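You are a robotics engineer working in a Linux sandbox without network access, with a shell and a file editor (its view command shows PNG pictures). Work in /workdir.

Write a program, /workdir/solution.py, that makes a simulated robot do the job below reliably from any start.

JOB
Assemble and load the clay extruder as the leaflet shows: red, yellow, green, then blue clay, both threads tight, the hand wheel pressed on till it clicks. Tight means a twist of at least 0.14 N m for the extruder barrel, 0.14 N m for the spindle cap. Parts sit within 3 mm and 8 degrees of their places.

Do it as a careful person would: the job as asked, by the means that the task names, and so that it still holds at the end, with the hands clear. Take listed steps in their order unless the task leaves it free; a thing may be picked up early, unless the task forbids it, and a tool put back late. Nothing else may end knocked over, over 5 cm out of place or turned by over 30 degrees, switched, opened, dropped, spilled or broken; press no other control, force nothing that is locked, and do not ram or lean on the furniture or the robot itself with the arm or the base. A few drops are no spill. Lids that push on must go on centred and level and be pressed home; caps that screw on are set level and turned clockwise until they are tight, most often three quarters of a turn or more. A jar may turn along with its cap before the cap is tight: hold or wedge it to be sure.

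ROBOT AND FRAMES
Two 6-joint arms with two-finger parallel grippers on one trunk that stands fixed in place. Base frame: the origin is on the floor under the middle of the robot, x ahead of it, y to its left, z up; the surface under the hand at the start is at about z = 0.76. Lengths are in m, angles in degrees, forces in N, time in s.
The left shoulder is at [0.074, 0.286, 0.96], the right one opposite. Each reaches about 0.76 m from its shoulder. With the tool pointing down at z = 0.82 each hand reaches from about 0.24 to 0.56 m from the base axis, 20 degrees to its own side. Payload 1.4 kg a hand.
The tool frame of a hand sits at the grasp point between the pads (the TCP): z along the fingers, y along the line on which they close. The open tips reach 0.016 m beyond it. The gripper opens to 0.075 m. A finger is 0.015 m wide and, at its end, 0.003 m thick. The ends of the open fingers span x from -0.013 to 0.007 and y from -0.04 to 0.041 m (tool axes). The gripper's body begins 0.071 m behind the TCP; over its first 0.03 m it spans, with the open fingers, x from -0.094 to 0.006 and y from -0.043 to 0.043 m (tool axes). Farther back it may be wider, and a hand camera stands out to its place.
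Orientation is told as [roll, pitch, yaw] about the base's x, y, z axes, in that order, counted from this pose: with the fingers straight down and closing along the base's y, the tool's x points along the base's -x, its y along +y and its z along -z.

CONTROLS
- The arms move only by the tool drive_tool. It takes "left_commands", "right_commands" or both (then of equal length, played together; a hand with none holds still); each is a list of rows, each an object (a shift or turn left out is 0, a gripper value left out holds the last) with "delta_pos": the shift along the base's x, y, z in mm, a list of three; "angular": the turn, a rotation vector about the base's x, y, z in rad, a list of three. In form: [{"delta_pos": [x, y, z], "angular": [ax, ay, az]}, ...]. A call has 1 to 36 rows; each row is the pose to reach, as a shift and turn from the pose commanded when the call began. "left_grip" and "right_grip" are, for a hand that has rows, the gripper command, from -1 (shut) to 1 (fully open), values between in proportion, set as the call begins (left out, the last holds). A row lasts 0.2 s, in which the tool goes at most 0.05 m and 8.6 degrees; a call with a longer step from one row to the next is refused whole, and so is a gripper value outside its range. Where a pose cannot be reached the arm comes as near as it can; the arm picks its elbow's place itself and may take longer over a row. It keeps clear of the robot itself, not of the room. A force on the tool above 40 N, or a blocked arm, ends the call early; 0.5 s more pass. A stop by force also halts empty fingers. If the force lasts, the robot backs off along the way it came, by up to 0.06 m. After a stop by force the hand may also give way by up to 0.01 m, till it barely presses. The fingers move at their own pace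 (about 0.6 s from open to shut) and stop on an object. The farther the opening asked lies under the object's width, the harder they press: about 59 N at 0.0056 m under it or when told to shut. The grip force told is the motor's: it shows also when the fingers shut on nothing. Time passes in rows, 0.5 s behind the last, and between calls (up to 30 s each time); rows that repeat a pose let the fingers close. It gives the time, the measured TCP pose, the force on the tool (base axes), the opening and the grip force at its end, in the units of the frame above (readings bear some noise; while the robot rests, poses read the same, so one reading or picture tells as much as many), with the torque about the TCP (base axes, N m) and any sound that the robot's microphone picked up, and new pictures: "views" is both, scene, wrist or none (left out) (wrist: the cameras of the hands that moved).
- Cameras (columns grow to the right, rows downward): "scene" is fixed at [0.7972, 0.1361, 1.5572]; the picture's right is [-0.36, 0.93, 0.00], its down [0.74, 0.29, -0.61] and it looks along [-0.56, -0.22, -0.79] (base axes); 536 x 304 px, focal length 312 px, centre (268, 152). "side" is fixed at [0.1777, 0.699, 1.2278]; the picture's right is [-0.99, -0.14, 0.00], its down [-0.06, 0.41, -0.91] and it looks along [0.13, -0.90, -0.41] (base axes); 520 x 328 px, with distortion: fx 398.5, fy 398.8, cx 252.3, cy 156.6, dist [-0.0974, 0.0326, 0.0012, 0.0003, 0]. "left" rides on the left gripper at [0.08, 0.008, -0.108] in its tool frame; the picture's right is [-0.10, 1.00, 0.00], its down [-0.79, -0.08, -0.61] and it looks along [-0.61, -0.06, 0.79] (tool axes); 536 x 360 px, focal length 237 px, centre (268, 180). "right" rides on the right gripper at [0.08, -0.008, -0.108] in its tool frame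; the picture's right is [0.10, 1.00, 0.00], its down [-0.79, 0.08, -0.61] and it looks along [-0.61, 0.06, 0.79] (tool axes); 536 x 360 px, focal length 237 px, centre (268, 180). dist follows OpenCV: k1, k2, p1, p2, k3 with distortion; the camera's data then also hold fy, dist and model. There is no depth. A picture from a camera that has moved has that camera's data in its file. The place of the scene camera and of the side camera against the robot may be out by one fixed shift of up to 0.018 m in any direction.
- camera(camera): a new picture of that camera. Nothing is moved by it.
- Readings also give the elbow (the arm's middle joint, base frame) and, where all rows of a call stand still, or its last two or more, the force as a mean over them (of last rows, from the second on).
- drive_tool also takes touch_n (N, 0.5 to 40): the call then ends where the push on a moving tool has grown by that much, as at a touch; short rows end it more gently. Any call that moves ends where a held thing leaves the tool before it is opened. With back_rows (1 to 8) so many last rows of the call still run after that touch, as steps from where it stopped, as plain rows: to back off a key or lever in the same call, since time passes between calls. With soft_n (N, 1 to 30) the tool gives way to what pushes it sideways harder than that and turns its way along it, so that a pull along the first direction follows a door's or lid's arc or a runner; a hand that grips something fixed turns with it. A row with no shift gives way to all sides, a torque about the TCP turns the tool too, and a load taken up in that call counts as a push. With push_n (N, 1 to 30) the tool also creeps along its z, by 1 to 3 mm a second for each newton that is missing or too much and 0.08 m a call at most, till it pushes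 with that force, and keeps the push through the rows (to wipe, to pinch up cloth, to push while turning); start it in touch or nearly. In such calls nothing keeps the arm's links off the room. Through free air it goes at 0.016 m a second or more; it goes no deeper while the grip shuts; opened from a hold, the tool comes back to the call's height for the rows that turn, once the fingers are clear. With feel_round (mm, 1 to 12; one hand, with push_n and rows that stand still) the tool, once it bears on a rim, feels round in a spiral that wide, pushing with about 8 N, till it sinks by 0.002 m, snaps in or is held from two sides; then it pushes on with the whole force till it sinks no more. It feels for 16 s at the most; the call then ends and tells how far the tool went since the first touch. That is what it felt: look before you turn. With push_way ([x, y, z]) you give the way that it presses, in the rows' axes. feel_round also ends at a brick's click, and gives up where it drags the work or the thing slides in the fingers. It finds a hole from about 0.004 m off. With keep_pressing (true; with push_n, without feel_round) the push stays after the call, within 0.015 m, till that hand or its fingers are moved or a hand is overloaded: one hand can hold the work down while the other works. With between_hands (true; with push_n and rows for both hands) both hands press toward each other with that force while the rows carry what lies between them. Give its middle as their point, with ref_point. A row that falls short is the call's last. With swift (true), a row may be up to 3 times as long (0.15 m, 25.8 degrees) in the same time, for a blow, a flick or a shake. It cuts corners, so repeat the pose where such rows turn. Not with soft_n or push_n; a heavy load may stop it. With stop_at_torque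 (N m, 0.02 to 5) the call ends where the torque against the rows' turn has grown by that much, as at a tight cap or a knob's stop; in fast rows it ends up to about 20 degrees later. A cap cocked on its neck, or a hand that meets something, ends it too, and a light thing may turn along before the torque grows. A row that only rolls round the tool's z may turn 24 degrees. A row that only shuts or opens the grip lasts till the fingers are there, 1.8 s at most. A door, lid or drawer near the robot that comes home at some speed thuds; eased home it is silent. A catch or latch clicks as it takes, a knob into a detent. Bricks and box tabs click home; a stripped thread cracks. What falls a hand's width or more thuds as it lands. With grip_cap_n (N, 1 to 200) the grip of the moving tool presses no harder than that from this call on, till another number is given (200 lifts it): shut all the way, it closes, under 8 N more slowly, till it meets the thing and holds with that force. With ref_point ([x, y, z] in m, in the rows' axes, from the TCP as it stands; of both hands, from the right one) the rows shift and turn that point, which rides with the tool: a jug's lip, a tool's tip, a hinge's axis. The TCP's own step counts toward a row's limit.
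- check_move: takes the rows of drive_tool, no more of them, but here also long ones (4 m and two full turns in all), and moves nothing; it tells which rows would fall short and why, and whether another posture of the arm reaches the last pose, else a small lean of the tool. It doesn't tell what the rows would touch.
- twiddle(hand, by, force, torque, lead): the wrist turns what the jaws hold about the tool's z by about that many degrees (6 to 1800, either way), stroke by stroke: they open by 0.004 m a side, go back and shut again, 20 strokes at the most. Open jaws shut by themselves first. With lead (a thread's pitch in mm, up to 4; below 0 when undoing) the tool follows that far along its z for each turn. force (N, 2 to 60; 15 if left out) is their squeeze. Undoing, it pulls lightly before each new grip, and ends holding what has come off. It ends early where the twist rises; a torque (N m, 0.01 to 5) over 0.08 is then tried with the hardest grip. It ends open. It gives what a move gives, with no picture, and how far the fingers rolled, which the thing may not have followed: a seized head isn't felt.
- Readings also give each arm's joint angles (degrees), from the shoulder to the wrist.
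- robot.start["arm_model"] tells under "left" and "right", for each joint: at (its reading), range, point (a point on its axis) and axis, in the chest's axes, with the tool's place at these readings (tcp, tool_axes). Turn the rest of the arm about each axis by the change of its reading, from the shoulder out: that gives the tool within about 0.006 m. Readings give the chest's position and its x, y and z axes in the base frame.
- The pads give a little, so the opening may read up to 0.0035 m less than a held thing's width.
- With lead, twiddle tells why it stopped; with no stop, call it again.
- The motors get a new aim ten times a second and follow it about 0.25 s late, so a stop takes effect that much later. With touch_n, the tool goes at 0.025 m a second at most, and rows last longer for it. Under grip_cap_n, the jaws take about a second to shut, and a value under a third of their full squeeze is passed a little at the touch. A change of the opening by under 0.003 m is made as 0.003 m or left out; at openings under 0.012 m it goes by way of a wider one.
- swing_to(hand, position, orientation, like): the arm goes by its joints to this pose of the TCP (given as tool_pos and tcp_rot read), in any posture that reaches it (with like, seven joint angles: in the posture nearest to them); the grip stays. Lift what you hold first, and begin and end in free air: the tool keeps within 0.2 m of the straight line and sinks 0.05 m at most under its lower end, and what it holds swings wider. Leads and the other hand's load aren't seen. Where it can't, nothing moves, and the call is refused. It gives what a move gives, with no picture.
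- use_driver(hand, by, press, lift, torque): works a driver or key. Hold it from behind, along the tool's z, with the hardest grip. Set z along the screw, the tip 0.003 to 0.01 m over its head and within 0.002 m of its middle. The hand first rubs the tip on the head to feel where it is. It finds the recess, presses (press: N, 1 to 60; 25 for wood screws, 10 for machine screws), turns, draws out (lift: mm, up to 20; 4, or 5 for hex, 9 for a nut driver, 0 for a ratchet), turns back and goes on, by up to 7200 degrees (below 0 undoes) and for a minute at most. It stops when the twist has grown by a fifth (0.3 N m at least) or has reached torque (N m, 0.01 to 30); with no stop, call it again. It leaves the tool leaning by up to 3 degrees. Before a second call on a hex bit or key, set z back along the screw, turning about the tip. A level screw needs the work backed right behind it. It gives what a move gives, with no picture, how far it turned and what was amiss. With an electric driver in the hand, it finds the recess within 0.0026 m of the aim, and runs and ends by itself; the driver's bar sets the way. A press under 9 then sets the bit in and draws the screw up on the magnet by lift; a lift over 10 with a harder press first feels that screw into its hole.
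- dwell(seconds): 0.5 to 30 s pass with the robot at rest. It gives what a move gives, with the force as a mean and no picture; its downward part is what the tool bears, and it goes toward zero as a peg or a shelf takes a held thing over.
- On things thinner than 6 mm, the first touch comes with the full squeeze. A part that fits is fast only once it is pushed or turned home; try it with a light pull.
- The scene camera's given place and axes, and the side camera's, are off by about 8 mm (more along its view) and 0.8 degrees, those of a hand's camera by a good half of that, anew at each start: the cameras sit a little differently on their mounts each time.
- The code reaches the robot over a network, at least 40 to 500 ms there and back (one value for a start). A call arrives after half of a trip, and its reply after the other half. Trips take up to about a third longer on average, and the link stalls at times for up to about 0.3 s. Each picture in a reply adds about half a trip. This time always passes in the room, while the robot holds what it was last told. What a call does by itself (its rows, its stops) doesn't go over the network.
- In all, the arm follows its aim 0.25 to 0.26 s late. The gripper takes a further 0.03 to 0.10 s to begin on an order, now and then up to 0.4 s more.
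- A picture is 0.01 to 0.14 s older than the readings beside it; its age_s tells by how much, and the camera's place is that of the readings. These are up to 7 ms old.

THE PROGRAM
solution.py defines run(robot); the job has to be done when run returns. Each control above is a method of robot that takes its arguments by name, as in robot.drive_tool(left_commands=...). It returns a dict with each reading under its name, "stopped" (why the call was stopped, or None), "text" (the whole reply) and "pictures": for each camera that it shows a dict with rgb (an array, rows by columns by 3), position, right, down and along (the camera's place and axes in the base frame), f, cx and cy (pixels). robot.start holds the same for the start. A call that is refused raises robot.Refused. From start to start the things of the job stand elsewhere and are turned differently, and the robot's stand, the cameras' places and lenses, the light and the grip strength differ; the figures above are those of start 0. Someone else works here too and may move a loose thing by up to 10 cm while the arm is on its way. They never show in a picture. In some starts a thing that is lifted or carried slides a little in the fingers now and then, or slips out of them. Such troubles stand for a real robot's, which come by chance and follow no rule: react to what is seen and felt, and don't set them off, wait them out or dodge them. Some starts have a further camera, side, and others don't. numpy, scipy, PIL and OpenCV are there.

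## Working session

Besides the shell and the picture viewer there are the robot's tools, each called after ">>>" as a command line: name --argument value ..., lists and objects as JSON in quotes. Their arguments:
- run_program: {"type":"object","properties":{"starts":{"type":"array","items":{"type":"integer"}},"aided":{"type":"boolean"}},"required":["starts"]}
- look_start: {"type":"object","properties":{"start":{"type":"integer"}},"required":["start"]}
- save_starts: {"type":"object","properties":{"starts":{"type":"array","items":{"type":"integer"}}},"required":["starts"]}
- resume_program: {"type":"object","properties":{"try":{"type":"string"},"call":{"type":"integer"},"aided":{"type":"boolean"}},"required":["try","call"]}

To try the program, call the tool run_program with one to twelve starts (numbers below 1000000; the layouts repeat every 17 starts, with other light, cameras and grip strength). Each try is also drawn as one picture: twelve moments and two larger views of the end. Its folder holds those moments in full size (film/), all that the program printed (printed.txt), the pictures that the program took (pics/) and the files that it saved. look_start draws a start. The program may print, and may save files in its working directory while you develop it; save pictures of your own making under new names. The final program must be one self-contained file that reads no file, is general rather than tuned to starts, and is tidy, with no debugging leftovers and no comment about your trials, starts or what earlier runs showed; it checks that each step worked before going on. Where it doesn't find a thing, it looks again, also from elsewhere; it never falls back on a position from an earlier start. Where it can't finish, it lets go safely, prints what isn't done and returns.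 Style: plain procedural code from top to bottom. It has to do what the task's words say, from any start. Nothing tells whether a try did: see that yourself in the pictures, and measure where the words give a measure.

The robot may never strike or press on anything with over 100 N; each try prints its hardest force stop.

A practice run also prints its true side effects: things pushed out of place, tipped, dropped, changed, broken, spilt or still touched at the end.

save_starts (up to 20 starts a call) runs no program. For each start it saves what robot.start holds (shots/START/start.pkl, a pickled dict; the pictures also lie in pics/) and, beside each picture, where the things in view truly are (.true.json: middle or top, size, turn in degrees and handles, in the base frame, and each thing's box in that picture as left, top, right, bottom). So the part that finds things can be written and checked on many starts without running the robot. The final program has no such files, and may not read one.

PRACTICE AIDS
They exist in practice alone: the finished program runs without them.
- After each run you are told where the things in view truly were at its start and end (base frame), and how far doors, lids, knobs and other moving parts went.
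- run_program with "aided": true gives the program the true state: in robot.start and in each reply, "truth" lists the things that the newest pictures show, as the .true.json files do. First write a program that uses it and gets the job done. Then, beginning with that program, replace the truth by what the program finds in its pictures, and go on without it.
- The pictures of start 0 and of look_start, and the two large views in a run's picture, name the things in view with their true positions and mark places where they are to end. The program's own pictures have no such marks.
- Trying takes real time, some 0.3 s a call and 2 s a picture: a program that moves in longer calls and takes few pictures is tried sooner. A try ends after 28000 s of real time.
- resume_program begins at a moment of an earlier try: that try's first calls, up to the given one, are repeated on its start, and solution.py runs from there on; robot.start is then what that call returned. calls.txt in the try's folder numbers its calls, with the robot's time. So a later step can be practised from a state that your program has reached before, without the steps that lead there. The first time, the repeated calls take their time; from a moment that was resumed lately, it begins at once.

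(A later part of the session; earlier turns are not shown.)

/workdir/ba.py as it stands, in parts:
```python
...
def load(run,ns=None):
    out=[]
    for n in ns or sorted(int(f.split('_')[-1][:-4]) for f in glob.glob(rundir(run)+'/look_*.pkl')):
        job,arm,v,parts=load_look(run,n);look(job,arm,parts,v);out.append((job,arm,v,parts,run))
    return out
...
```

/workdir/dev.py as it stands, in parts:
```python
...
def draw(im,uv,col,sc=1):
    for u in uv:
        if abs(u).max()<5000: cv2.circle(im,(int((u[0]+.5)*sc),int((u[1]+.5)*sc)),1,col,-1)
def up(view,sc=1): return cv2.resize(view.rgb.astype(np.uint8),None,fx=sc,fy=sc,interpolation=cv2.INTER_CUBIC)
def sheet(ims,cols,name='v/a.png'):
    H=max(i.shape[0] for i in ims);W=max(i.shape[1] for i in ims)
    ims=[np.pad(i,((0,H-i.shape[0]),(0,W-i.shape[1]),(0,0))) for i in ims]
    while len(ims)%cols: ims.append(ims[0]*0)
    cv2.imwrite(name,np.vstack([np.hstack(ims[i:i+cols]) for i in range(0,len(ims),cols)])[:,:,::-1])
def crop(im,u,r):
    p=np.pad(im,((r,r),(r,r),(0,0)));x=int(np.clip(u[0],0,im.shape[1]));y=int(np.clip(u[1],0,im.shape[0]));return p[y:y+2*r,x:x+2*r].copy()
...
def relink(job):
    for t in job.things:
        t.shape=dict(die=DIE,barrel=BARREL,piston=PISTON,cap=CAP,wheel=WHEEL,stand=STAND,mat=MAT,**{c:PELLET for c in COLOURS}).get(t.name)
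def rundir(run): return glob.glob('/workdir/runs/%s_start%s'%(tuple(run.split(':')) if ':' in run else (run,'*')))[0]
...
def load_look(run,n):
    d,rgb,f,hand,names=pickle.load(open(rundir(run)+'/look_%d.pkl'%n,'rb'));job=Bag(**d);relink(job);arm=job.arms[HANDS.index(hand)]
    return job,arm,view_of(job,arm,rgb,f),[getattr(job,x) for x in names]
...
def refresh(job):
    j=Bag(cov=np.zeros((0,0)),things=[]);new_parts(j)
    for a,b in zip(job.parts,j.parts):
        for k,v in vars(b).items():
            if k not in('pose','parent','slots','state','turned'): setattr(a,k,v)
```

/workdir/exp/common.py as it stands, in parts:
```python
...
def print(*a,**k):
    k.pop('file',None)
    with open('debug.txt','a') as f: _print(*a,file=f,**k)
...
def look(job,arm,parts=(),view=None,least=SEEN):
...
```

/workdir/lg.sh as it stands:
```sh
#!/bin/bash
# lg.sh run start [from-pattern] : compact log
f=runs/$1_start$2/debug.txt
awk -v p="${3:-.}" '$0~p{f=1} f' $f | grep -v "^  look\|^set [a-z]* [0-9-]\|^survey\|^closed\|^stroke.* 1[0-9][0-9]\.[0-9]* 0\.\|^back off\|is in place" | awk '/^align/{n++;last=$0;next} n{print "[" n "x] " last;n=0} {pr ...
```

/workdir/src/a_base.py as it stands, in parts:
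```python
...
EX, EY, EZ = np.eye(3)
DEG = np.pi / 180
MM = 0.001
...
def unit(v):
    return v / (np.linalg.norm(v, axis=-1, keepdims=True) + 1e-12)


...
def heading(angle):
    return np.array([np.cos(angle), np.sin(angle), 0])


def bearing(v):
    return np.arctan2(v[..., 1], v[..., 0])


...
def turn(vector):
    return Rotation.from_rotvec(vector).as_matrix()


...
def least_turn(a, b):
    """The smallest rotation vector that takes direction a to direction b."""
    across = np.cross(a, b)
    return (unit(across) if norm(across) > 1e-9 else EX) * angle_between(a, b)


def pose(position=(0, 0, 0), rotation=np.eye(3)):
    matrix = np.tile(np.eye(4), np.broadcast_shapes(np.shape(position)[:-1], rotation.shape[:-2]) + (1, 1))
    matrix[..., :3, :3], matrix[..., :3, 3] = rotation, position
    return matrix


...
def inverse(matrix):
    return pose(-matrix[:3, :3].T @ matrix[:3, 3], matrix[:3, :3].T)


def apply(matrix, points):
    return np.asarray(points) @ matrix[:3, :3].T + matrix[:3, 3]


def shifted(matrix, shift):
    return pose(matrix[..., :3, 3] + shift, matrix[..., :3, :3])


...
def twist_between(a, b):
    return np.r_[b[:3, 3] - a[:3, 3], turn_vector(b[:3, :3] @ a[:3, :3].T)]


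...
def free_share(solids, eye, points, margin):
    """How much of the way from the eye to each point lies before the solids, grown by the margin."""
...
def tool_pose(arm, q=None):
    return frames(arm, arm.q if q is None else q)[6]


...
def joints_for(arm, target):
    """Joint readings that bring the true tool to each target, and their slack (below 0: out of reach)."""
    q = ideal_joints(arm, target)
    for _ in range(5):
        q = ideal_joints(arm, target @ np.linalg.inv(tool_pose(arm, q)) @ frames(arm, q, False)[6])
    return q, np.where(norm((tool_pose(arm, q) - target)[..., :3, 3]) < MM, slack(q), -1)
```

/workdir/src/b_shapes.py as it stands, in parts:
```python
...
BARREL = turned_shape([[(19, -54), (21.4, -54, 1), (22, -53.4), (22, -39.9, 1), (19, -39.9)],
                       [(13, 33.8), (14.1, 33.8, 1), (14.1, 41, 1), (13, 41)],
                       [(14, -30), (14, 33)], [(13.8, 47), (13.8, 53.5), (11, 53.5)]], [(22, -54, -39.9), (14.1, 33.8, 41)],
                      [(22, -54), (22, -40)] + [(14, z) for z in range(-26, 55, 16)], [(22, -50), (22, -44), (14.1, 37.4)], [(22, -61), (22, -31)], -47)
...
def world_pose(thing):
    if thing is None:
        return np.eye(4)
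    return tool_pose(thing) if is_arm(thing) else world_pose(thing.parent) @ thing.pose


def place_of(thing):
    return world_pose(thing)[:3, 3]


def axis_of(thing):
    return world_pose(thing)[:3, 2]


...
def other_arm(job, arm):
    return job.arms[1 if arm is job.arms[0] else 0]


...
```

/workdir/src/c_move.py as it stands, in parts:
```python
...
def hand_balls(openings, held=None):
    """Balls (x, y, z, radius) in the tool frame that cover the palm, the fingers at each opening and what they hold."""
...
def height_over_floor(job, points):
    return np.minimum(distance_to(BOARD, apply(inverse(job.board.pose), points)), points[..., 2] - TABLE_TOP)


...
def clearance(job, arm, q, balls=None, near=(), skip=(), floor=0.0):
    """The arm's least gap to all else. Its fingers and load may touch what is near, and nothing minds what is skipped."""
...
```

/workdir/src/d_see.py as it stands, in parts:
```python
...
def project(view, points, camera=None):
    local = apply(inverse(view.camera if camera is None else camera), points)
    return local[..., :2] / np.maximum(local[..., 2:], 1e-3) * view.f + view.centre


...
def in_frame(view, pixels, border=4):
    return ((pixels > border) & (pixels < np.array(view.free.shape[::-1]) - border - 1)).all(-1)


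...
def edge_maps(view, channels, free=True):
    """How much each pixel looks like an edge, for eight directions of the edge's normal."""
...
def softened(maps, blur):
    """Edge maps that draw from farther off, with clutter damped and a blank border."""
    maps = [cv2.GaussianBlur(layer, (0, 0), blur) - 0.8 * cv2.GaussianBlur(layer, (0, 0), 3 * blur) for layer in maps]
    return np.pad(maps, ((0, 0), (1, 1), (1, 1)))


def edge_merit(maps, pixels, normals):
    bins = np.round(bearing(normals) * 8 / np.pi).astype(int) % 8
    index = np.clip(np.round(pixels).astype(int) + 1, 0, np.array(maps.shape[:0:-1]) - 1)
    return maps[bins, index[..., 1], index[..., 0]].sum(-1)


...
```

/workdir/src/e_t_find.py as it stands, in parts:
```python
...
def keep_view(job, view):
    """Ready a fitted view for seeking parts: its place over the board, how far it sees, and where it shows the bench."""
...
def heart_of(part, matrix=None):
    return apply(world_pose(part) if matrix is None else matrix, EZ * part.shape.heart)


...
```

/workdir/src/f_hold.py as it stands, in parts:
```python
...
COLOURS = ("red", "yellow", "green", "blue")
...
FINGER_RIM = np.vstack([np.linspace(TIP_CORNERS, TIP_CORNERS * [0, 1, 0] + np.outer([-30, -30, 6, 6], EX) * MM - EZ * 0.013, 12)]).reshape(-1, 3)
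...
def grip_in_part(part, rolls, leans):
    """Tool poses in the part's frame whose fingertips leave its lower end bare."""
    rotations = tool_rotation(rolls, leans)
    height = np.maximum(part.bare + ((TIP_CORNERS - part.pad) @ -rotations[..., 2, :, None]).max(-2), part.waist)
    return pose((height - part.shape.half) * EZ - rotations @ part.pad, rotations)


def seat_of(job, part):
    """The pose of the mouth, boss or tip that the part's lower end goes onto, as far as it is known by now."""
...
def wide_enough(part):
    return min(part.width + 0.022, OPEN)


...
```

View /workdir/v/a.png

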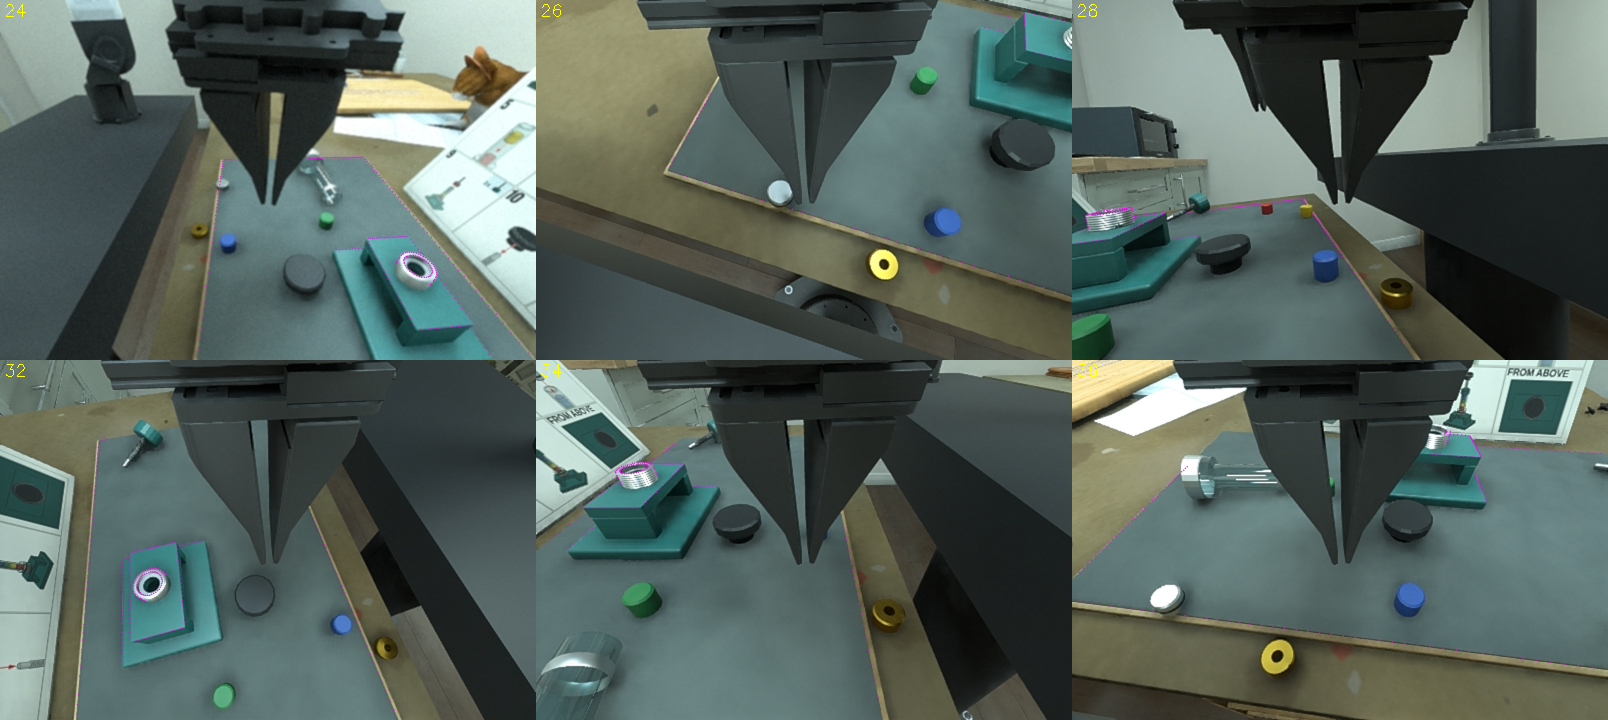

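```bash
cd /workdir && cat > t52.py <<'EOF'
from dev import *
def why(job,part):
    rolls, leans = np.meshgrid(np.arange(0, 360, 5), np.arange(-175, 180, 5))
    in_part = grip_in_part(part, rolls.ravel() * DEG, leans.ravel() * DEG)
    print(part.name,place_of(part),axis_of(part),'board edge',job.board.pose[0,3]-.15)
    for arm in job.arms:
      for flip in (np.eye(4), pose(rotation=np.diag([1.0, -1, -1])))[:1 + part.plug]:
        tools=world_pose(part)@flip@in_part
        lk=np.flatnonzero((abs(tools[:, 2, 1]) < 0.2) & (tools[:, 2, 2] < -0.5) & (tools[:, 2, 0] < 0.6))
        if not len(lk): continue
        q,room=joints_for(arm,tools[lk]);room2=joints_for(arm, shifted(tools[lk], EZ * 0.05))[1]
        gap = clearance(job, arm, q, hand_balls(wide_enough(part)), [job.board], [part, other_arm(job, arm)])
        tips = (FINGER_RIM + np.sign(FINGER_RIM) * EY * wide_enough(part) / 2) @ tools[lk, :3, :3].transpose(0, 2, 1)
        of = height_over_floor(job, tips + tools[lk, None, :3, 3]).min(1)
        a,b,c,d=room>3*DEG,room2>3*DEG,gap>.004,of>.0015
        print(arm.name,len(lk),'room',a.sum(),'room2',(a&b).sum(),'gap',(a&b&c).sum(),'floor',(a&b&d).sum(),'all',(a&b&c&d).sum())
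        sc=np.min([room/DEG/3,room2/DEG/3,gap/.004,of/.0015],0)
        for i in np.argsort(-sc)[:4]: print('   lean',leans.ravel()[lk[i]],'z',tools[lk[i],:3,2].round(2),'x',tools[lk[i],:3,0].round(2),'q',(q[i]/DEG).round(),'room %.1f %.1f gap %.1f floor %.1f'%(room[i]/DEG,room2[i]/DEG,gap[i]/MM,of[i]/MM))
if __name__=='__main__':
  for run,n,nm in (('039:5',57,'die'),('039:0',324,'blue'),('039:4',140,'barrel')):
    job,arm,view,parts=load_look(run,n);refresh(job);why(job,getattr(job,nm))
EOF
python t52.py
```

```text
die [0.2094 0.1301 0.7656] [ 0.0081 -0.0022  1.    ] board edge 0.227030278150363
left 1404 room 811 room2 810 gap 38 floor 143 all 0
   lean -25 z [-0.43  0.   -0.9 ] x [-0.9  -0.    0.43] q [-35.  35.  28. -44. -17.  32.] room 40.9 30.8 gap 1.8 floor 0.5
   lean -25 z [-0.43 -0.03 -0.9 ] x [-0.9  -0.08  0.43] q [-33.  34.  30. -46. -18.  36.] room 42.5 32.3 gap 1.8 floor 0.5
   lean -25 z [-0.43  0.04 -0.9 ] x [-0.9   0.08  0.43] q [-36.  36.  26. -42. -16.  29.] room 39.4 29.5 gap 1.8 floor 0.0
   lean -20 z [-0.34  0.06 -0.94] x [-0.92  0.16  0.35] q [-39.  33.  29. -46. -13.  28.] room 42.8 32.5 gap -0.9 floor 0.1
left 1332 room 756 room2 756 gap 23 floor 0 all 0
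   lean 160 z [-0.35  0.   -0.94] x [-0.94 -0.    0.35] q [-36.  32.  32. -49. -15.  35.] room 46.5 35.9 gap -6.4 floor -2.3
   lean 160 z [-0.35 -0.03 -0.94] x [-0.93 -0.08  0.35] q [-35.  31.  34. -51. -16.  38.] room 47.9 37.1 gap -6.4 floor -2.3
   lean -145 z [-0.5  -0.29 -0.82] x [ 0.7   0.41 -0.58] q [ -36.   20.   46.  -52.  -35. -118.] room -2.3 -2.5 gap -5.8 floor -2.5
   lean -145 z [-0.48 -0.33 -0.82] x [ 0.67  0.47 -0.58] q [ -36.   18.   48.  -55.  -36. -113.] room 2.9 2.7 gap -7.5 floor -2.8
right 1404 room 688 room2 654 gap 4 floor 174 all 0
   lean 40 z [-0.63  0.17 -0.76] x [ 0.73 -0.2  -0.65] q [ 58.  62. -30. -13.  39. 111.] room 4.7 1.1 gap 6.8 floor 2.7
   lean 35 z [-0.56  0.15 -0.81] x [ 0.79 -0.21 -0.58] q [ 60.  59. -26. -17.  34. 108.] room 8.0 5.2 gap 0.9 floor 2.6
   lean 35 z [-0.57  0.1  -0.81] x [ 0.8  -0.14 -0.58] q [ 60.  62. -31. -11.  34. 114.] room 2.3 -0.5 gap 3.6 floor 3.7
   lean -20 z [-0.34  0.06 -0.94] x [-0.92  0.16  0.35] q [ 56.  66. -34. -17.  19. -65.] room 13.8 5.7 gap -0.9 floor 0.1
right 1332 room 641 room2 610 gap 0 floor 0 all 0
   lean -150 z [-0.51  0.05 -0.86] x [ 0.86 -0.07 -0.51] q [ 62.  61. -30. -12.  28. 116.] room 0.0 -0.1 gap -4.0 floor -1.7
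   lean -145 z [-0.56  0.15 -0.81] x [ 0.79 -0.21 -0.58] q [ 60.  60. -25. -18.  34. 108.] room 8.1 6.3 gap 0.8 floor -1.8
   lean -145 z [-0.55  0.2  -0.81] x [ 0.77 -0.28 -0.58] q [ 60.  57. -21. -23.  35. 102.] room 14.0 11.9 gap -1.6 floor -1.8
   lean -145 z [-0.57  0.1  -0.81] x [ 0.8  -0.14 -0.58] q [ 60.  62. -31. -12.  34. 114.] room 2.3 0.6 gap 3.6 floor -1.8
blue [ 0.2129 -0.2513  0.769 ] [-0.0073 -0.0043  1.    ] board edge 0.2216060860347626
left 1404 room 186 room2 166 gap 5 floor 11 all 0
   lean 50 z [-0.06 -0.76 -0.65] x [ 0.06  0.64 -0.76] q [ -71.   49.    2. -100.  -19.  -13.] room 39.0 39.1 gap -3.0 floor -1.3
   lean 45 z [-0.12 -0.69 -0.71] x [ 0.13  0.7  -0.7 ] q [-71.  51.  -7. -87. -21. -19.] room 39.2 39.4 gap -3.0 floor -1.3
   lean 50 z [-0.13 -0.75 -0.65] x [ 0.12  0.64 -0.76] q [-70.  50.  -0. -97. -23. -18.] room 40.0 40.1 gap -1.4 floor -1.3
   lean 45 z [-0.18 -0.68 -0.71] x [ 0.19  0.69 -0.7 ] q [-70.  53.  -9. -84. -25. -24.] room 40.0 40.1 gap -2.1 floor -1.3
left 1332 room 188 room2 170 gap 5 floor 0 all 0
   lean -130 z [-0.58 -0.49 -0.65] x [ 0.5   0.42 -0.76] q [-65.  71. -45. -44. -48. -65.] room 9.2 3.9 gap -3.5 floor -5.2
   lean -135 z [-0.54 -0.45 -0.71] x [ 0.55  0.46 -0.7 ] q [-66.  72. -50. -39. -43. -65.] room 3.8 -3.9 gap 9.2 floor -5.6
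   lean -135 z [-0.49 -0.5  -0.71] x [ 0.51  0.5  -0.7 ] q [-67.  67. -39. -49. -42. -59.] room 14.7 9.7 gap 7.0 floor -5.7
   lean -130 z [-0.54 -0.54 -0.65] x [ 0.46  0.46 -0.76] q [-65.  66. -34. -55. -47. -58.] room 20.0 16.3 gap -3.5 floor -5.8
right 1404 room 713 room2 713 gap 105 floor 30 all 0
   lean -25 z [-0.41  0.04 -0.91] x [-0.91  0.08  0.42] q [  8.  31.  36. -41.   5.  -7.] room 38.0 27.0 gap 4.8 floor 1.4
   lean -25 z [-0.41 -0.03 -0.91] x [-0.91 -0.08  0.42] q [ 12.  31.  35. -40.   3.  -1.] room 37.1 26.3 gap 4.7 floor 1.3
   lean -25 z [-0.42  0.   -0.91] x [-0.91 -0.    0.42] q [ 10.  31.  36. -41.   4.  -4.] room 37.5 26.6 gap 4.8 floor 1.3
   lean -30 z [-0.49  0.   -0.87] x [-0.87 -0.    0.49] q [ 10.  36.  31. -36.   5.  -3.] room 32.9 22.7 gap 13.6 floor 1.0
right 1332 room 655 room2 655 gap 92 floor 0 all 0
   lean 160 z [-0.33  0.03 -0.94] x [-0.94  0.08  0.34] q [  9.  27.  41. -47.   5.  -8.] room 41.9 32.1 gap -3.6 floor -1.8
   lean 160 z [-0.33 -0.03 -0.94] x [-0.94 -0.08  0.33] q [ 13.  28.  40. -46.   3.  -2.] room 42.9 31.5 gap -3.6 floor -2.0
   lean 160 z [-0.34  0.   -0.94] x [-0.94 -0.    0.34] q [ 11.  27.  41. -46.   4.  -5.] room 42.4 31.8 gap -3.6 floor -2.0
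   lean 155 z [-0.42  0.   -0.91] x [-0.91 -0.    0.42] q [ 10.  32.  36. -42.   4.  -4.] room 38.7 27.9 gap 0.9 floor -2.6
barrel [0.5673 0.0465 0.7876] [ 0.9863 -0.1402 -0.0868] board edge 0.3580631401001432
left 153 room 27 room2 26 gap 0 floor 24 all 0
   lean 145 z [ 0.75 -0.18 -0.64] x [-0.65 -0.01 -0.76] q [ -30.   47.    5. -106.   14.   28.] room 58.9 56.9 gap -1.5 floor 2.6
   lean 140 z [ 0.69 -0.18 -0.7 ] x [-0.71  0.01 -0.7 ] q [-29.  49.  -1. -96.  12.  28.] room 53.0 50.4 gap -1.8 floor 2.3
   lean 135 z [ 0.63 -0.17 -0.76] x [-0.77  0.02 -0.64] q [-29.  50.  -8. -87.  10.  28.] room 46.2 43.0 gap -2.1 floor 2.1
   lean 130 z [ 0.56 -0.17 -0.81] x [-0.82  0.04 -0.57] q [-28.  53. -16. -77.   8.  28.] room 38.3 34.3 gap -2.4 floor 2.0
right 153 room 14 room2 11 gap 0 floor 11 all 0
   lean 145 z [ 0.75 -0.18 -0.64] x [-0.65 -0.01 -0.76] q [ 42.  71. -46. -62. -38. -28.] room 8.1 3.3 gap -1.5 floor 2.6
   lean 145 z [ 0.76 -0.13 -0.64] x [-0.64  0.06 -0.77] q [ 41.  67. -37. -69. -36. -30.] room 16.7 13.0 gap -3.8 floor 4.8
   lean 150 z [ 0.8  -0.17 -0.57] x [-0.58 -0.02 -0.81] q [ 43.  68. -36. -74. -42. -25.] room 18.4 15.7 gap -3.9 floor 3.0
   lean 150 z [ 0.81 -0.13 -0.57] x [-0.57  0.05 -0.82] q [ 42.  65. -29. -79. -39. -28.] room 24.6 22.3 gap -4.0 floor 5.2
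```

```bash
cd /workdir && cat > t53.py <<'EOF'
from dev import *
ims=[]
for run,n in (('039:5',24),('039:5',28),('039:5',34),('039:5',26),('039:0',300),('039:0',322)):
    job,arm,view,parts=load_look(run,n);v=look(job,arm,parts,view);im=up(v,1)
    for x,z,col in ((.168,.82,(255,0,0)),(.168,.895,(255,0,0)),(.158,.83,(0,255,0)),(.158,.885,(0,255,0))):
        P=np.linspace([x,-.48,z],[x,.48,z],120);L=apply(inverse(v.camera),P);draw(im,project(v,P[L[:,2]>.02]),col)
    ims.append(im);print(run,n,[ (a.flaws[:6]/[MM,MM,MM,DEG,DEG,DEG]).round(1) for a in job.arms],place_of(job.stand))
sheet(ims,3)
EOF
python t53.py
```

```text
039:5 24 [array([ 9.5,  2.2, -0.8,  0.4, -1.1,  0.6]), array([-10.2,  -1.4,  -5.7,  -0.5,  -0.8,   1.3])] [0.4281 0.0239 0.769 ]
039:5 28 [array([ 9.5,  2.3, -4.9,  0.4, -1.2,  0.7]), array([-10.6,  -1.8,  -5.6,  -0.5,  -0.8,   1.3])] [0.4278 0.0234 0.769 ]
039:5 34 [array([ 9.1,  2.4, -5.3,  0.4, -1.2,  0.7]), array([-10.6,  -1.7,  -5.6,  -0.5,  -0.8,   1.3])] [0.4278 0.0236 0.769 ]
039:5 26 [array([ 9.6,  1.9, -4.8,  0.4, -1.1,  0.6]), array([-10.5,  -1.4,  -5.6,  -0.5,  -0.8,   1.3])] [0.4279 0.024  0.769 ]
039:0 300 [array([ 4.8,  1.6, -3.8,  0.3, -1.2,  0.1]), array([-5.4, -2.2, -2.3, -0.2, -0.6,  0.4])] [ 0.4214 -0.0355  0.769 ]
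039:0 322 [array([ 5. ,  1.5, -4. ,  0.3, -1.2,  0.2]), array([-5. , -2.1, -2.4, -0.2, -0.6,  0.5])] [ 0.4218 -0.0352  0.769 ]
```

View /workdir/v/a.png

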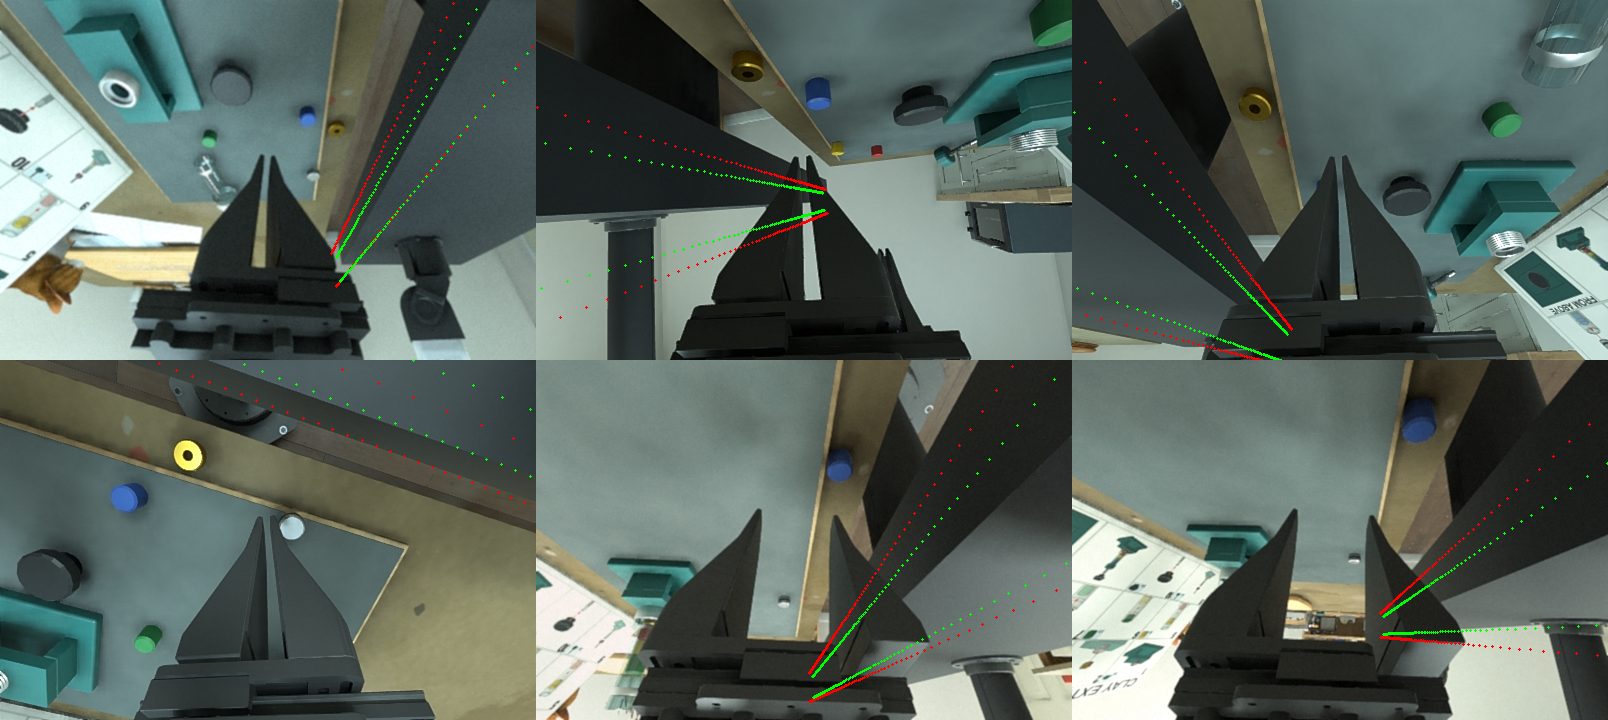

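```bash
cd /workdir && cat > t54.py <<'EOF'
from dev import *
import re
xs=np.arange(.11,.19,.001);zs=np.arange(.76,.92,.001)
def shelf_pose(job):
    a,b=[arm.base+arm.flaws[:3] for arm in job.arms];a0,b0=[arm.base for arm in job.arms]
    R=turn(least_turn(a0-b0,a-b));return pose((a+b)/2-R@(a0+b0)/2,R)
out=[]
for run in ('039:5','039:0','039:2','039:6','039:3','037:10'):
    tot=np.zeros((len(xs),len(zs)));cnt=tot+3
    ns=sorted(int(re.findall(r'look_(\d+)',f)[0]) for f in glob.glob(rundir(run)+'/look_*.pkl'));used=0
    for n in ns[8:150]:
        job,arm,view,parts=load_look(run,n);S=shelf_pose(job)
        P=apply(S,np.linspace([.15,-.4,.84],[.15,.4,.84],80));L=apply(inverse(view.camera),P);u=project(view,P);ok=(L[:,2]>.03)&in_frame(view,u)
        if ok.sum()<15 or view.free[u[ok,1].astype(int),u[ok,0].astype(int)].sum()<15: continue
        v=look(job,arm,parts,view);S=shelf_pose(job);used+=1
        M=softened(edge_maps(v,(1,1,1)),1.0)
        G=np.stack(np.meshgrid(xs,np.linspace(-.4,.4,80),zs,indexing='ij'),-1).transpose(0,2,1,3)
        P=apply(S,G);u=project(v,P);t=unit(project(v,P+S[:3,1]*1e-4)-u);nm=t[...,::-1]*[1,-1]
        ok=(apply(inverse(v.camera),P)[...,2]>.03)&in_frame(v,u);u=np.where(ok[...,None],u,-5)
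        tot+=edge_merit(M,u,nm)/np.maximum(ok.sum(-1),15)
        if used>=14: break
    m=tot/max(used,1);pk=np.argwhere(m==cv2.dilate(m,np.ones((15,15))));pk=pk[np.argsort(-m[tuple(pk.T)])][:4]
    print(run,used,[(round(xs[i],3),round(zs[j],3),round(m[i,j],3)) for i,j in pk],(twist_between(np.eye(4),S)/[MM,MM,MM,DEG,DEG,DEG]).round(1),flush=True)
    out.append(cv2.resize(np.dstack([np.clip(m.T[::-1]/m.max()*255,0,255).astype(np.uint8)]*3),None,fx=2,fy=2))
sheet(out,6)
EOF
OMP_NUM_THREADS=1 python t54.py 2>&1 | sed 's/np.float64//g'
```

```text
039:5 10 [((0.155), (0.79), (0.037)), ((0.164), (0.863), (0.036)), ((0.169), (0.798), (0.029)), ((0.186), (0.76), (0.027))] [-1.   1.9 -5.6 -0.   0.  -1.9]
039:0 14 [((0.157), (0.795), (0.24)), ((0.147), (0.79), (0.239)), ((0.16), (0.861), (0.203)), ((0.177), (0.761), (0.193))] [-0.1 -0.6 -2.6 -0.1  0.  -1.1]
039:2 14 [((0.11), (0.775), (0.291)), ((0.123), (0.853), (0.186)), ((0.112), (0.85), (0.178)), ((0.156), (0.861), (0.172))] [-0.6 -5.8 -1.4 -0.4  0.  -1. ]
039:6 11 [((0.153), (0.794), (0.385)), ((0.143), (0.857), (0.325)), ((0.115), (0.866), (0.162)), ((0.183), (0.762), (0.068))] [-1.1 -1.4 -3.3 -0.1  0.  -0.2]
039:3 14 [((0.154), (0.796), (0.452)), ((0.165), (0.861), (0.379)), ((0.11), (0.866), (0.142)), ((0.171), (0.76), (0.104))] [-0.4  0.5 -2.4  0.   0.  -0.1]
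037:10 14 [((0.154), (0.859), (0.191)), ((0.146), (0.789), (0.171)), ((0.183), (0.798), (0.131)), ((0.186), (0.863), (0.131))] [-0.2 -4.9 -2.5 -0.3  0.  -1.4]
```

```bash
cd /workdir && cat > t55.py <<'EOF'
from dev import *
import re
for run in ('039:2','039:6','039:0','037:10','037:1','037:13'):
    T=open(rundir(run)+'/debug.txt').read().split('\n');out=[]
    for i,l in enumerate(T):
        if l.startswith('grip'):
            ls=[int(x.split()[1]) for x in T[i:i+12] if x.startswith('  look')][:2]
            try:
                job,arm,view,parts=load_look(run,ls[1])
            except Exception: continue
            if not parts: continue
            p=parts[0];look(job,arm,parts,view);t=tool_pose(arm);c=apply(inverse(t),heart_of(p) if p.name!='barrel' else place_of(p))
            pk=[x for x in T[i:i+14] if x.startswith('pick')]
            out.append('%s y%.1f a%s'%(p.name[:3],c[1]/MM,pk[0].split()[2] if pk else '-'))
    print(run,' | '.join(out),flush=True)
EOF
OMP_NUM_THREADS=1 python t55.py; grep -h "^pick" runs/039_*/debug.txt | head -30; ./lg.sh 039 3 "mount yellow" | head -12
```

```text
039:2 die y1.7 a0 | bar y-1.2 a0 | bar y1.4 a0 | red y-0.8 a1 | yel y-0.8 a1 | gre y0.4 a0 | blu y-0.5 a0 | pis y-1.1 a0 | cap y-1.0 a0 | cap y0.2 a0 | whe y-1.9 a0
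039:6 die y0.8 a2 | bar y-0.6 a0 | red y-1.9 a0 | yel y-1.5 a0 | gre y1.3 a0 | gre y-0.1 a1 | blu y-0.2 a1 | pis y0.6 a0 | cap y1.1 a0 | whe y0.1 a0
039:0 die y-0.1 a0 | die y-0.1 a0 | bar y-0.6 a0 | red y-1.1 a0 | yel y-0.7 a0 | gre y-0.1 a0
037:10 die y-0.3 a0 | bar y2.6 a0 | red y-1.7 a0 | yel y0.8 a0 | gre y-0.3 a0 | blu y-0.2 a0 | pis y0.4 a0 | cap y3.4 a0 | whe y-0.2 a0
037:1 die y0.8 a2 | bar y1.0 a0 | red y0.8 a0 | yel y-0.3 a0 | gre y0.3 a0 | blu y2.0 a0 | pis y-0.5 a0 | cap y-4.0 a1 | whe y0.9 a0
037:13 die y-1.4 a0 | bar y-1.4 a0 | red y0.1 a0 | yel y0.6 a0 | gre y1.1 a0 | blu y-0.4 a0 | pis y-1.1 a0 | cap y-0.8 a1
pick die 0 [ 0.53  0.2  -0.49]
pick die 0 [0.21 0.96 1.12]
pick barrel 0 [ 0.81 -0.6   1.29]
pick red 0 [-1.27  0.13  0.07]
pick yellow 0 [ 1.04 -0.16  1.66]
pick green 0 [0.77 0.54 0.25]
pick die 0 [-0.57  0.47 -0.98]
pick barrel 0 [-0.42 -0.15 -1.89]
pick barrel 0 [-1.17  0.65 -0.43]
pick red 1 [0.55 0.66 2.58]
pick yellow 1 [ 0.35 -1.2  -1.16]
pick green 0 [-0.31  0.3   1.63]
pick blue 0 [-1.4  -0.38  1.43]
pick piston 0 [-0.21 -1.27  1.02]
pick cap 0 [-1.04  0.27 -1.84]
pick cap 0 [-0.14  0.3  -0.31]
pick wheel 0 [ 0.11 -0.89  3.22]
pick die 2 [ 0.07 -0.42  0.2 ]
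pick barrel 0 [ 0.03  0.19 -1.32]
pick red 0 [-1.17 -0.29 -0.73]
pick yellow 1 [ 0.72 -0.26  1.2 ]
pick die 1 [ 0.08  0.58 -0.73]
pick barrel 0 [ 1.14 -0.47 -3.05]
pick die 2 [ 0.91 -0.28  0.64]
pick barrel 0 [-0.32 -0.59  1.74]
pick red 0 [-0.03 -0.88  1.77]
pick yellow 0 [-0.35 -0.66  0.2 ]
pick green 0 [ 1.22 -0.27  1.5 ]
pick green 1 [ 0.09 -0.39  0.66]
pick blue 1 [0.47 0.48 0.34]
== checkpoint 205 mount yellow loose t=415
close yellow 0.55 [ 0.14 -0.27 -0.  ] 0.08
grip yellow right 35 1.97 0.89
pick yellow 1 [ 0.72 -0.26  1.2 ]
[4x] align yellow 6.95 [-0.53  0.04  0.  ] 1.79
set in yellow 6.95 [-0.48  0.26  6.95]
depth yellow 75.0 70.6 0.12
!! TROUBLE 252 t=478 yellow the yellow does not show in its place ['mount']
yellow: the yellow does not show in its place
depth yellow 30.0 70.6 0.0
== checkpoint 260 mount yellow lost t=500
close yellow 0.04 [-65.83 -42.72  17.51] 179.82
```

```bash
cd /workdir && cat > t56.py <<'EOF'
from dev import *
import re
ims=[]
for run,n in [(a.split(',')[0],int(a.split(',')[1])) for a in sys.argv[1:]]:
    job,arm,view,parts=load_look(run,n);v=look(job,arm,parts,view);print(n,v.support,v.camera[:3,3]-place_of(job.barrel))
    u=project(v,place_of(job.barrel));im=crop(up(v,3),u*3,200)[::-1,::-1];ims.append(im)
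sheet(ims,4)
EOF
grep -n "look 2[4-6][0-9]\|^depth" runs/039_start3/debug.txt | cut -c1-150; python t56.py 039:3,250 039:3,252 039:3,258 039:3,260
```

```text
46:depth die 5.5 5.5 0.71
109:depth barrel 13.17 13.3 0.82
136:depth red 85.0 88.6 0.94
156:  look 242 left {'mat': 0.9, 'stand': 0.91, 'barrel': 0.86, 'yellow': 0.88} [-0.   0.1  0.   0.   0.   0. ] [array([ 0.3,  0.1, -0.2])] 0.1s
157:  look 243 right {'mat': 0.96, 'stand': 0.89, 'barrel': 0.83, 'yellow': 0.88} [ 0.1 -0.3 -0.1 -0.1 -0.  -0. ] [array([-0. , -0.5, -0.1])] 0.1s
162:  look 246 left {'mat': 0.9, 'stand': 0.92, 'barrel': 0.85, 'yellow': 0.87} [-0.  0.  0.  0.  0.  0.] [array([0.1, 0.1, 0.1])] 0.1s
163:  look 247 right {'mat': 0.96, 'stand': 0.92, 'barrel': 0.83, 'yellow': 0.85} [-0.1 -0.1 -0.1  0.   0.  -0. ] [array([-0.2, -0.2, -0.3])] 0.1s
166:  look 250 left {'mat': 0.89, 'stand': 0.93, 'barrel': 0.87} [-0.   0.1  0.   0.   0.   0. ] [] 0.1s
167:  look 252 right {'mat': 0.94, 'stand': 0.92, 'barrel': 0.85} [ 0.2  0.2 -1.2  0.1  0.1  0.1] [] 0.1s
168:depth yellow 75.0 70.6 0.12
171:  look 256 left {'mat': 0.96, 'stand': 0.91, 'barrel': 0.55} [-0.3 -0.5  0.2  0.  -0.1 -0.1] [] 1.3s
172:  look 258 left {'mat': 0.94, 'stand': 0.92, 'barrel': 0.8} [-0.4  0.2 -0.7  0.1  0.1 -0. ] [] 0.1s
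173:  look 260 right {'mat': 0.96, 'stand': 0.9, 'barrel': 0.8} [-0.1 -0.9  0.4 -0.1 -0.  -0.1] [] 0.1s
174:depth yellow 30.0 70.6 0.0
176:  look 263 left {'mat': 0.89, 'stand': 0.87, 'barrel': 0.72} [ 0.2 -0.9  1.2 -0.1 -0.2 -0.3] [] 0.1s
177:  look 265 left {'mat': 0.93, 'stand': 0.9, 'barrel': 0.8} [ 0.3  0.   0.2 -0.1  0.1  0.1] [] 0.1s
178:  look 267 left {'mat': 0.95, 'stand': 0.81, 'barrel': 0.87} [-0.1 -0.3  0.   0.  -0.  -0.1] [] 0.1s
179:  look 269 left {'mat': 0.96, 'stand': 0.91, 'barrel': 0.81} [ 0.6  0.5 -0.2 -0.  -0.   0.1] [] 0.1s
293:depth yellow 29.0 70.6 0.0
411:depth yellow 75.0 70.6 0.12
526:depth yellow 75.0 70.6 0.16
250 {'mat': np.float64(0.8867105524112616), 'stand': np.float64(0.9280794426648779), 'barrel': np.float64(0.8679109345891012)} [-0.0093  0.2209  0.0581]
252 {'mat': np.float64(0.942790352248156), 'stand': np.float64(0.9190185367095066), 'barrel': np.float64(0.8460519601403328)} [-0.2001  0.015   0.0414]
258 {'mat': np.float64(0.9359082510821158), 'stand': np.float64(0.9265995125302526), 'barrel': np.float64(0.8014045084318719)} [-0.1518  0.1133  0.0377]
260 {'mat': np.float64(0.9572437653331979), 'stand': np.float64(0.8991179207444623), 'barrel': np.float64(0.7986326591005748)} [-0.0178 -0.2039  0.0535]
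```

View /workdir/v/a.png

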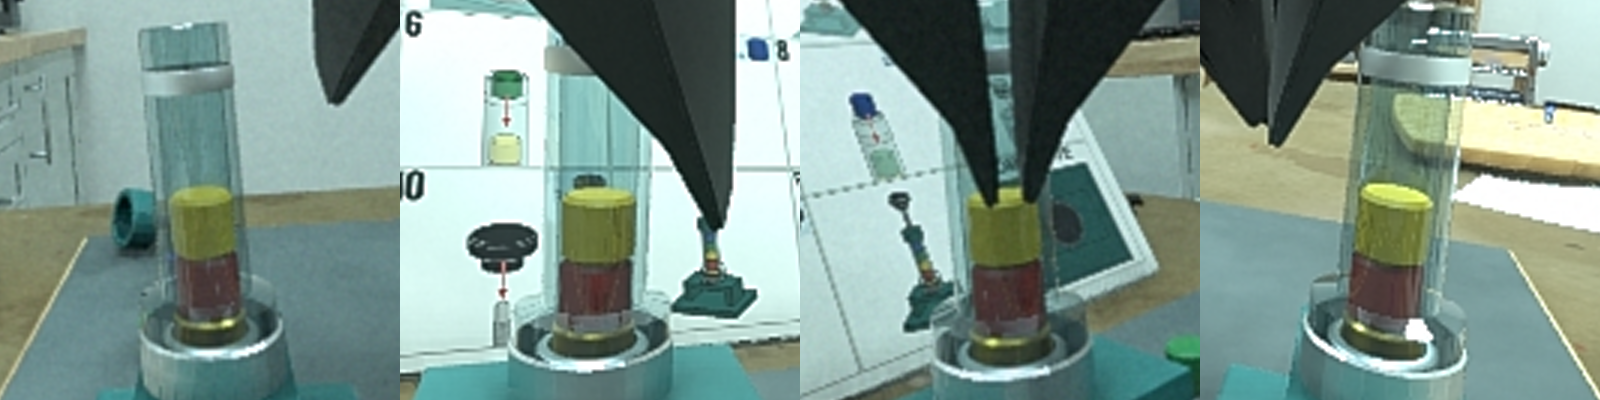

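```bash
cd /workdir && cat > t57.py <<'EOF'
from dev import *
import re,os
D=[]
for d in sorted(glob.glob('/workdir/runs/03[3-9]_*')+glob.glob('/workdir/runs/04*_*')):
    run='%s:%s'%(d.split('/')[-1][:3],d.split('start')[1])
    if not os.path.exists(d+'/debug.txt'): continue
    T=open(d+'/debug.txt').read().split('\n');looks=[]
    for l in T:
        if l.startswith('  look'): looks.append(int(l.split()[1]))
        m=re.match(r'depth (barrel|red|yellow|green|blue|piston)',l)
        if m and len(looks)>1:
            views=[]
            try:
              for n in looks[-2:]:
                job,arm,view,parts=load_look(run,n);refresh(job);v=keep_view(job,look(job,arm,parts,view));v.bench=v.free;views.append(v)
            except Exception as e: continue
            D.append((run,looks[-1],m[1],job,views))
pickle.dump(D,open('/tmp/inbarrel.pkl','wb'));print(len(D))
EOF
OMP_NUM_THREADS=1 python t57.py; cat > t58.py <<'EOF'
from dev import *
D=pickle.load(open('/tmp/inbarrel.pkl','rb'));N=['barrel','red','yellow','green','blue','piston'];R={}
for run,n,name,job,views in D:
    relink(job);k=N.index(name);mouth=seat_of(job,job.red)[:3,3]
    for v in views:
        for i,c in enumerate(COLOURS):
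            p=getattr(job,c);P=np.array([mouth+9*MM*heading(bearing(v.camera[:3,3]-mouth)+a*DEG)-EZ*(p.home-z*MM) for a in(-30,0,30) for z in (7,10,13)])
            u=project(v,P).round().astype(int)
            if not in_frame(v,u).all() or not v.free[u[:,1],u[:,0]].all() or i>k or name=='piston' and i==3 or free_share(BARREL.solids,apply(inverse(world_pose(job.barrel)),v.camera[:3,3]),apply(inverse(world_pose(job.barrel)),P),0).min()<1: continue
            rgb=np.median(v.rgb[u[:,1],u[:,0]],0);h=cv2.cvtColor(np.float32(rgb[None,None]),cv2.COLOR_RGB2HSV)[0,0]
            R.setdefault((c,i<k),{}).setdefault((run.split(':')[1],v.arm.name[0]),[]).append(h)
for key in sorted(R):
    print(key,' '.join('%s%s:%d/%.2f'%(*a,np.median([(x[0]+60)%360-60 for x in b]),np.median([x[1] for x in b])) for a,b in R[key].items()))
EOF
python t58.py
```

```text
60
('blue', False) 1l:178/0.25 1r:103/0.17 10r:79/0.25 13l:167/0.22 13r:96/0.20 0r:114/0.19 2r:92/0.20 6l:170/0.27
('blue', True) 1l:215/0.39 1r:213/0.37 13l:215/0.44 13r:205/0.38 2l:216/0.38 2r:212/0.39 6l:208/0.44
('green', False) 1l:135/0.18 1r:111/0.18 10l:173/0.26 13l:164/0.22 13r:87/0.24 0r:90/0.23 2l:176/0.24 2r:84/0.23 3l:174/0.31 3r:152/0.26 6l:168/0.27 6r:163/0.25
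('green', True) 1l:142/0.43 1r:130/0.33 10l:147/0.43 10r:135/0.37 13l:140/0.45 13r:139/0.40 0l:133/0.37 0r:138/0.38 2l:139/0.35 2r:148/0.38 6l:147/0.45 6r:133/0.41
('red', False) 10l:176/0.27 10r:95/0.20 13l:164/0.21 13r:152/0.20 1r:173/0.25 4l:173/0.21 4r:92/0.19 0l:168/0.29 0r:124/0.16 2l:176/0.26 2r:156/0.18 3l:182/0.29 3r:95/0.25 6l:172/0.29 6r:162/0.23
('red', True) 1l:0/0.33 1r:6/0.37 10l:3/0.28 10r:8/0.35 13l:7/0.35 13r:6/0.33 0l:10/0.33 0r:14/0.43 2l:0/0.32 2r:2/0.30 3l:2/0.25 3r:8/0.29 6l:5/0.35 6r:5/0.34
('yellow', False) 1l:180/0.25 1r:116/0.16 10l:173/0.26 10r:181/0.27 13l:169/0.36 13r:125/0.19 0l:169/0.23 0r:126/0.24 2r:185/0.27 3l:175/0.30 3r:95/0.25 6l:170/0.26 6r:82/0.27
('yellow', True) 1l:65/0.52 1r:60/0.54 10l:68/0.47 10r:62/0.52 13l:63/0.57 13r:67/0.53 0l:59/0.54 0r:60/0.52 2l:63/0.48 2r:65/0.51 3l:72/0.51 3r:70/0.52 6l:67/0.53 6r:63/0.53
```

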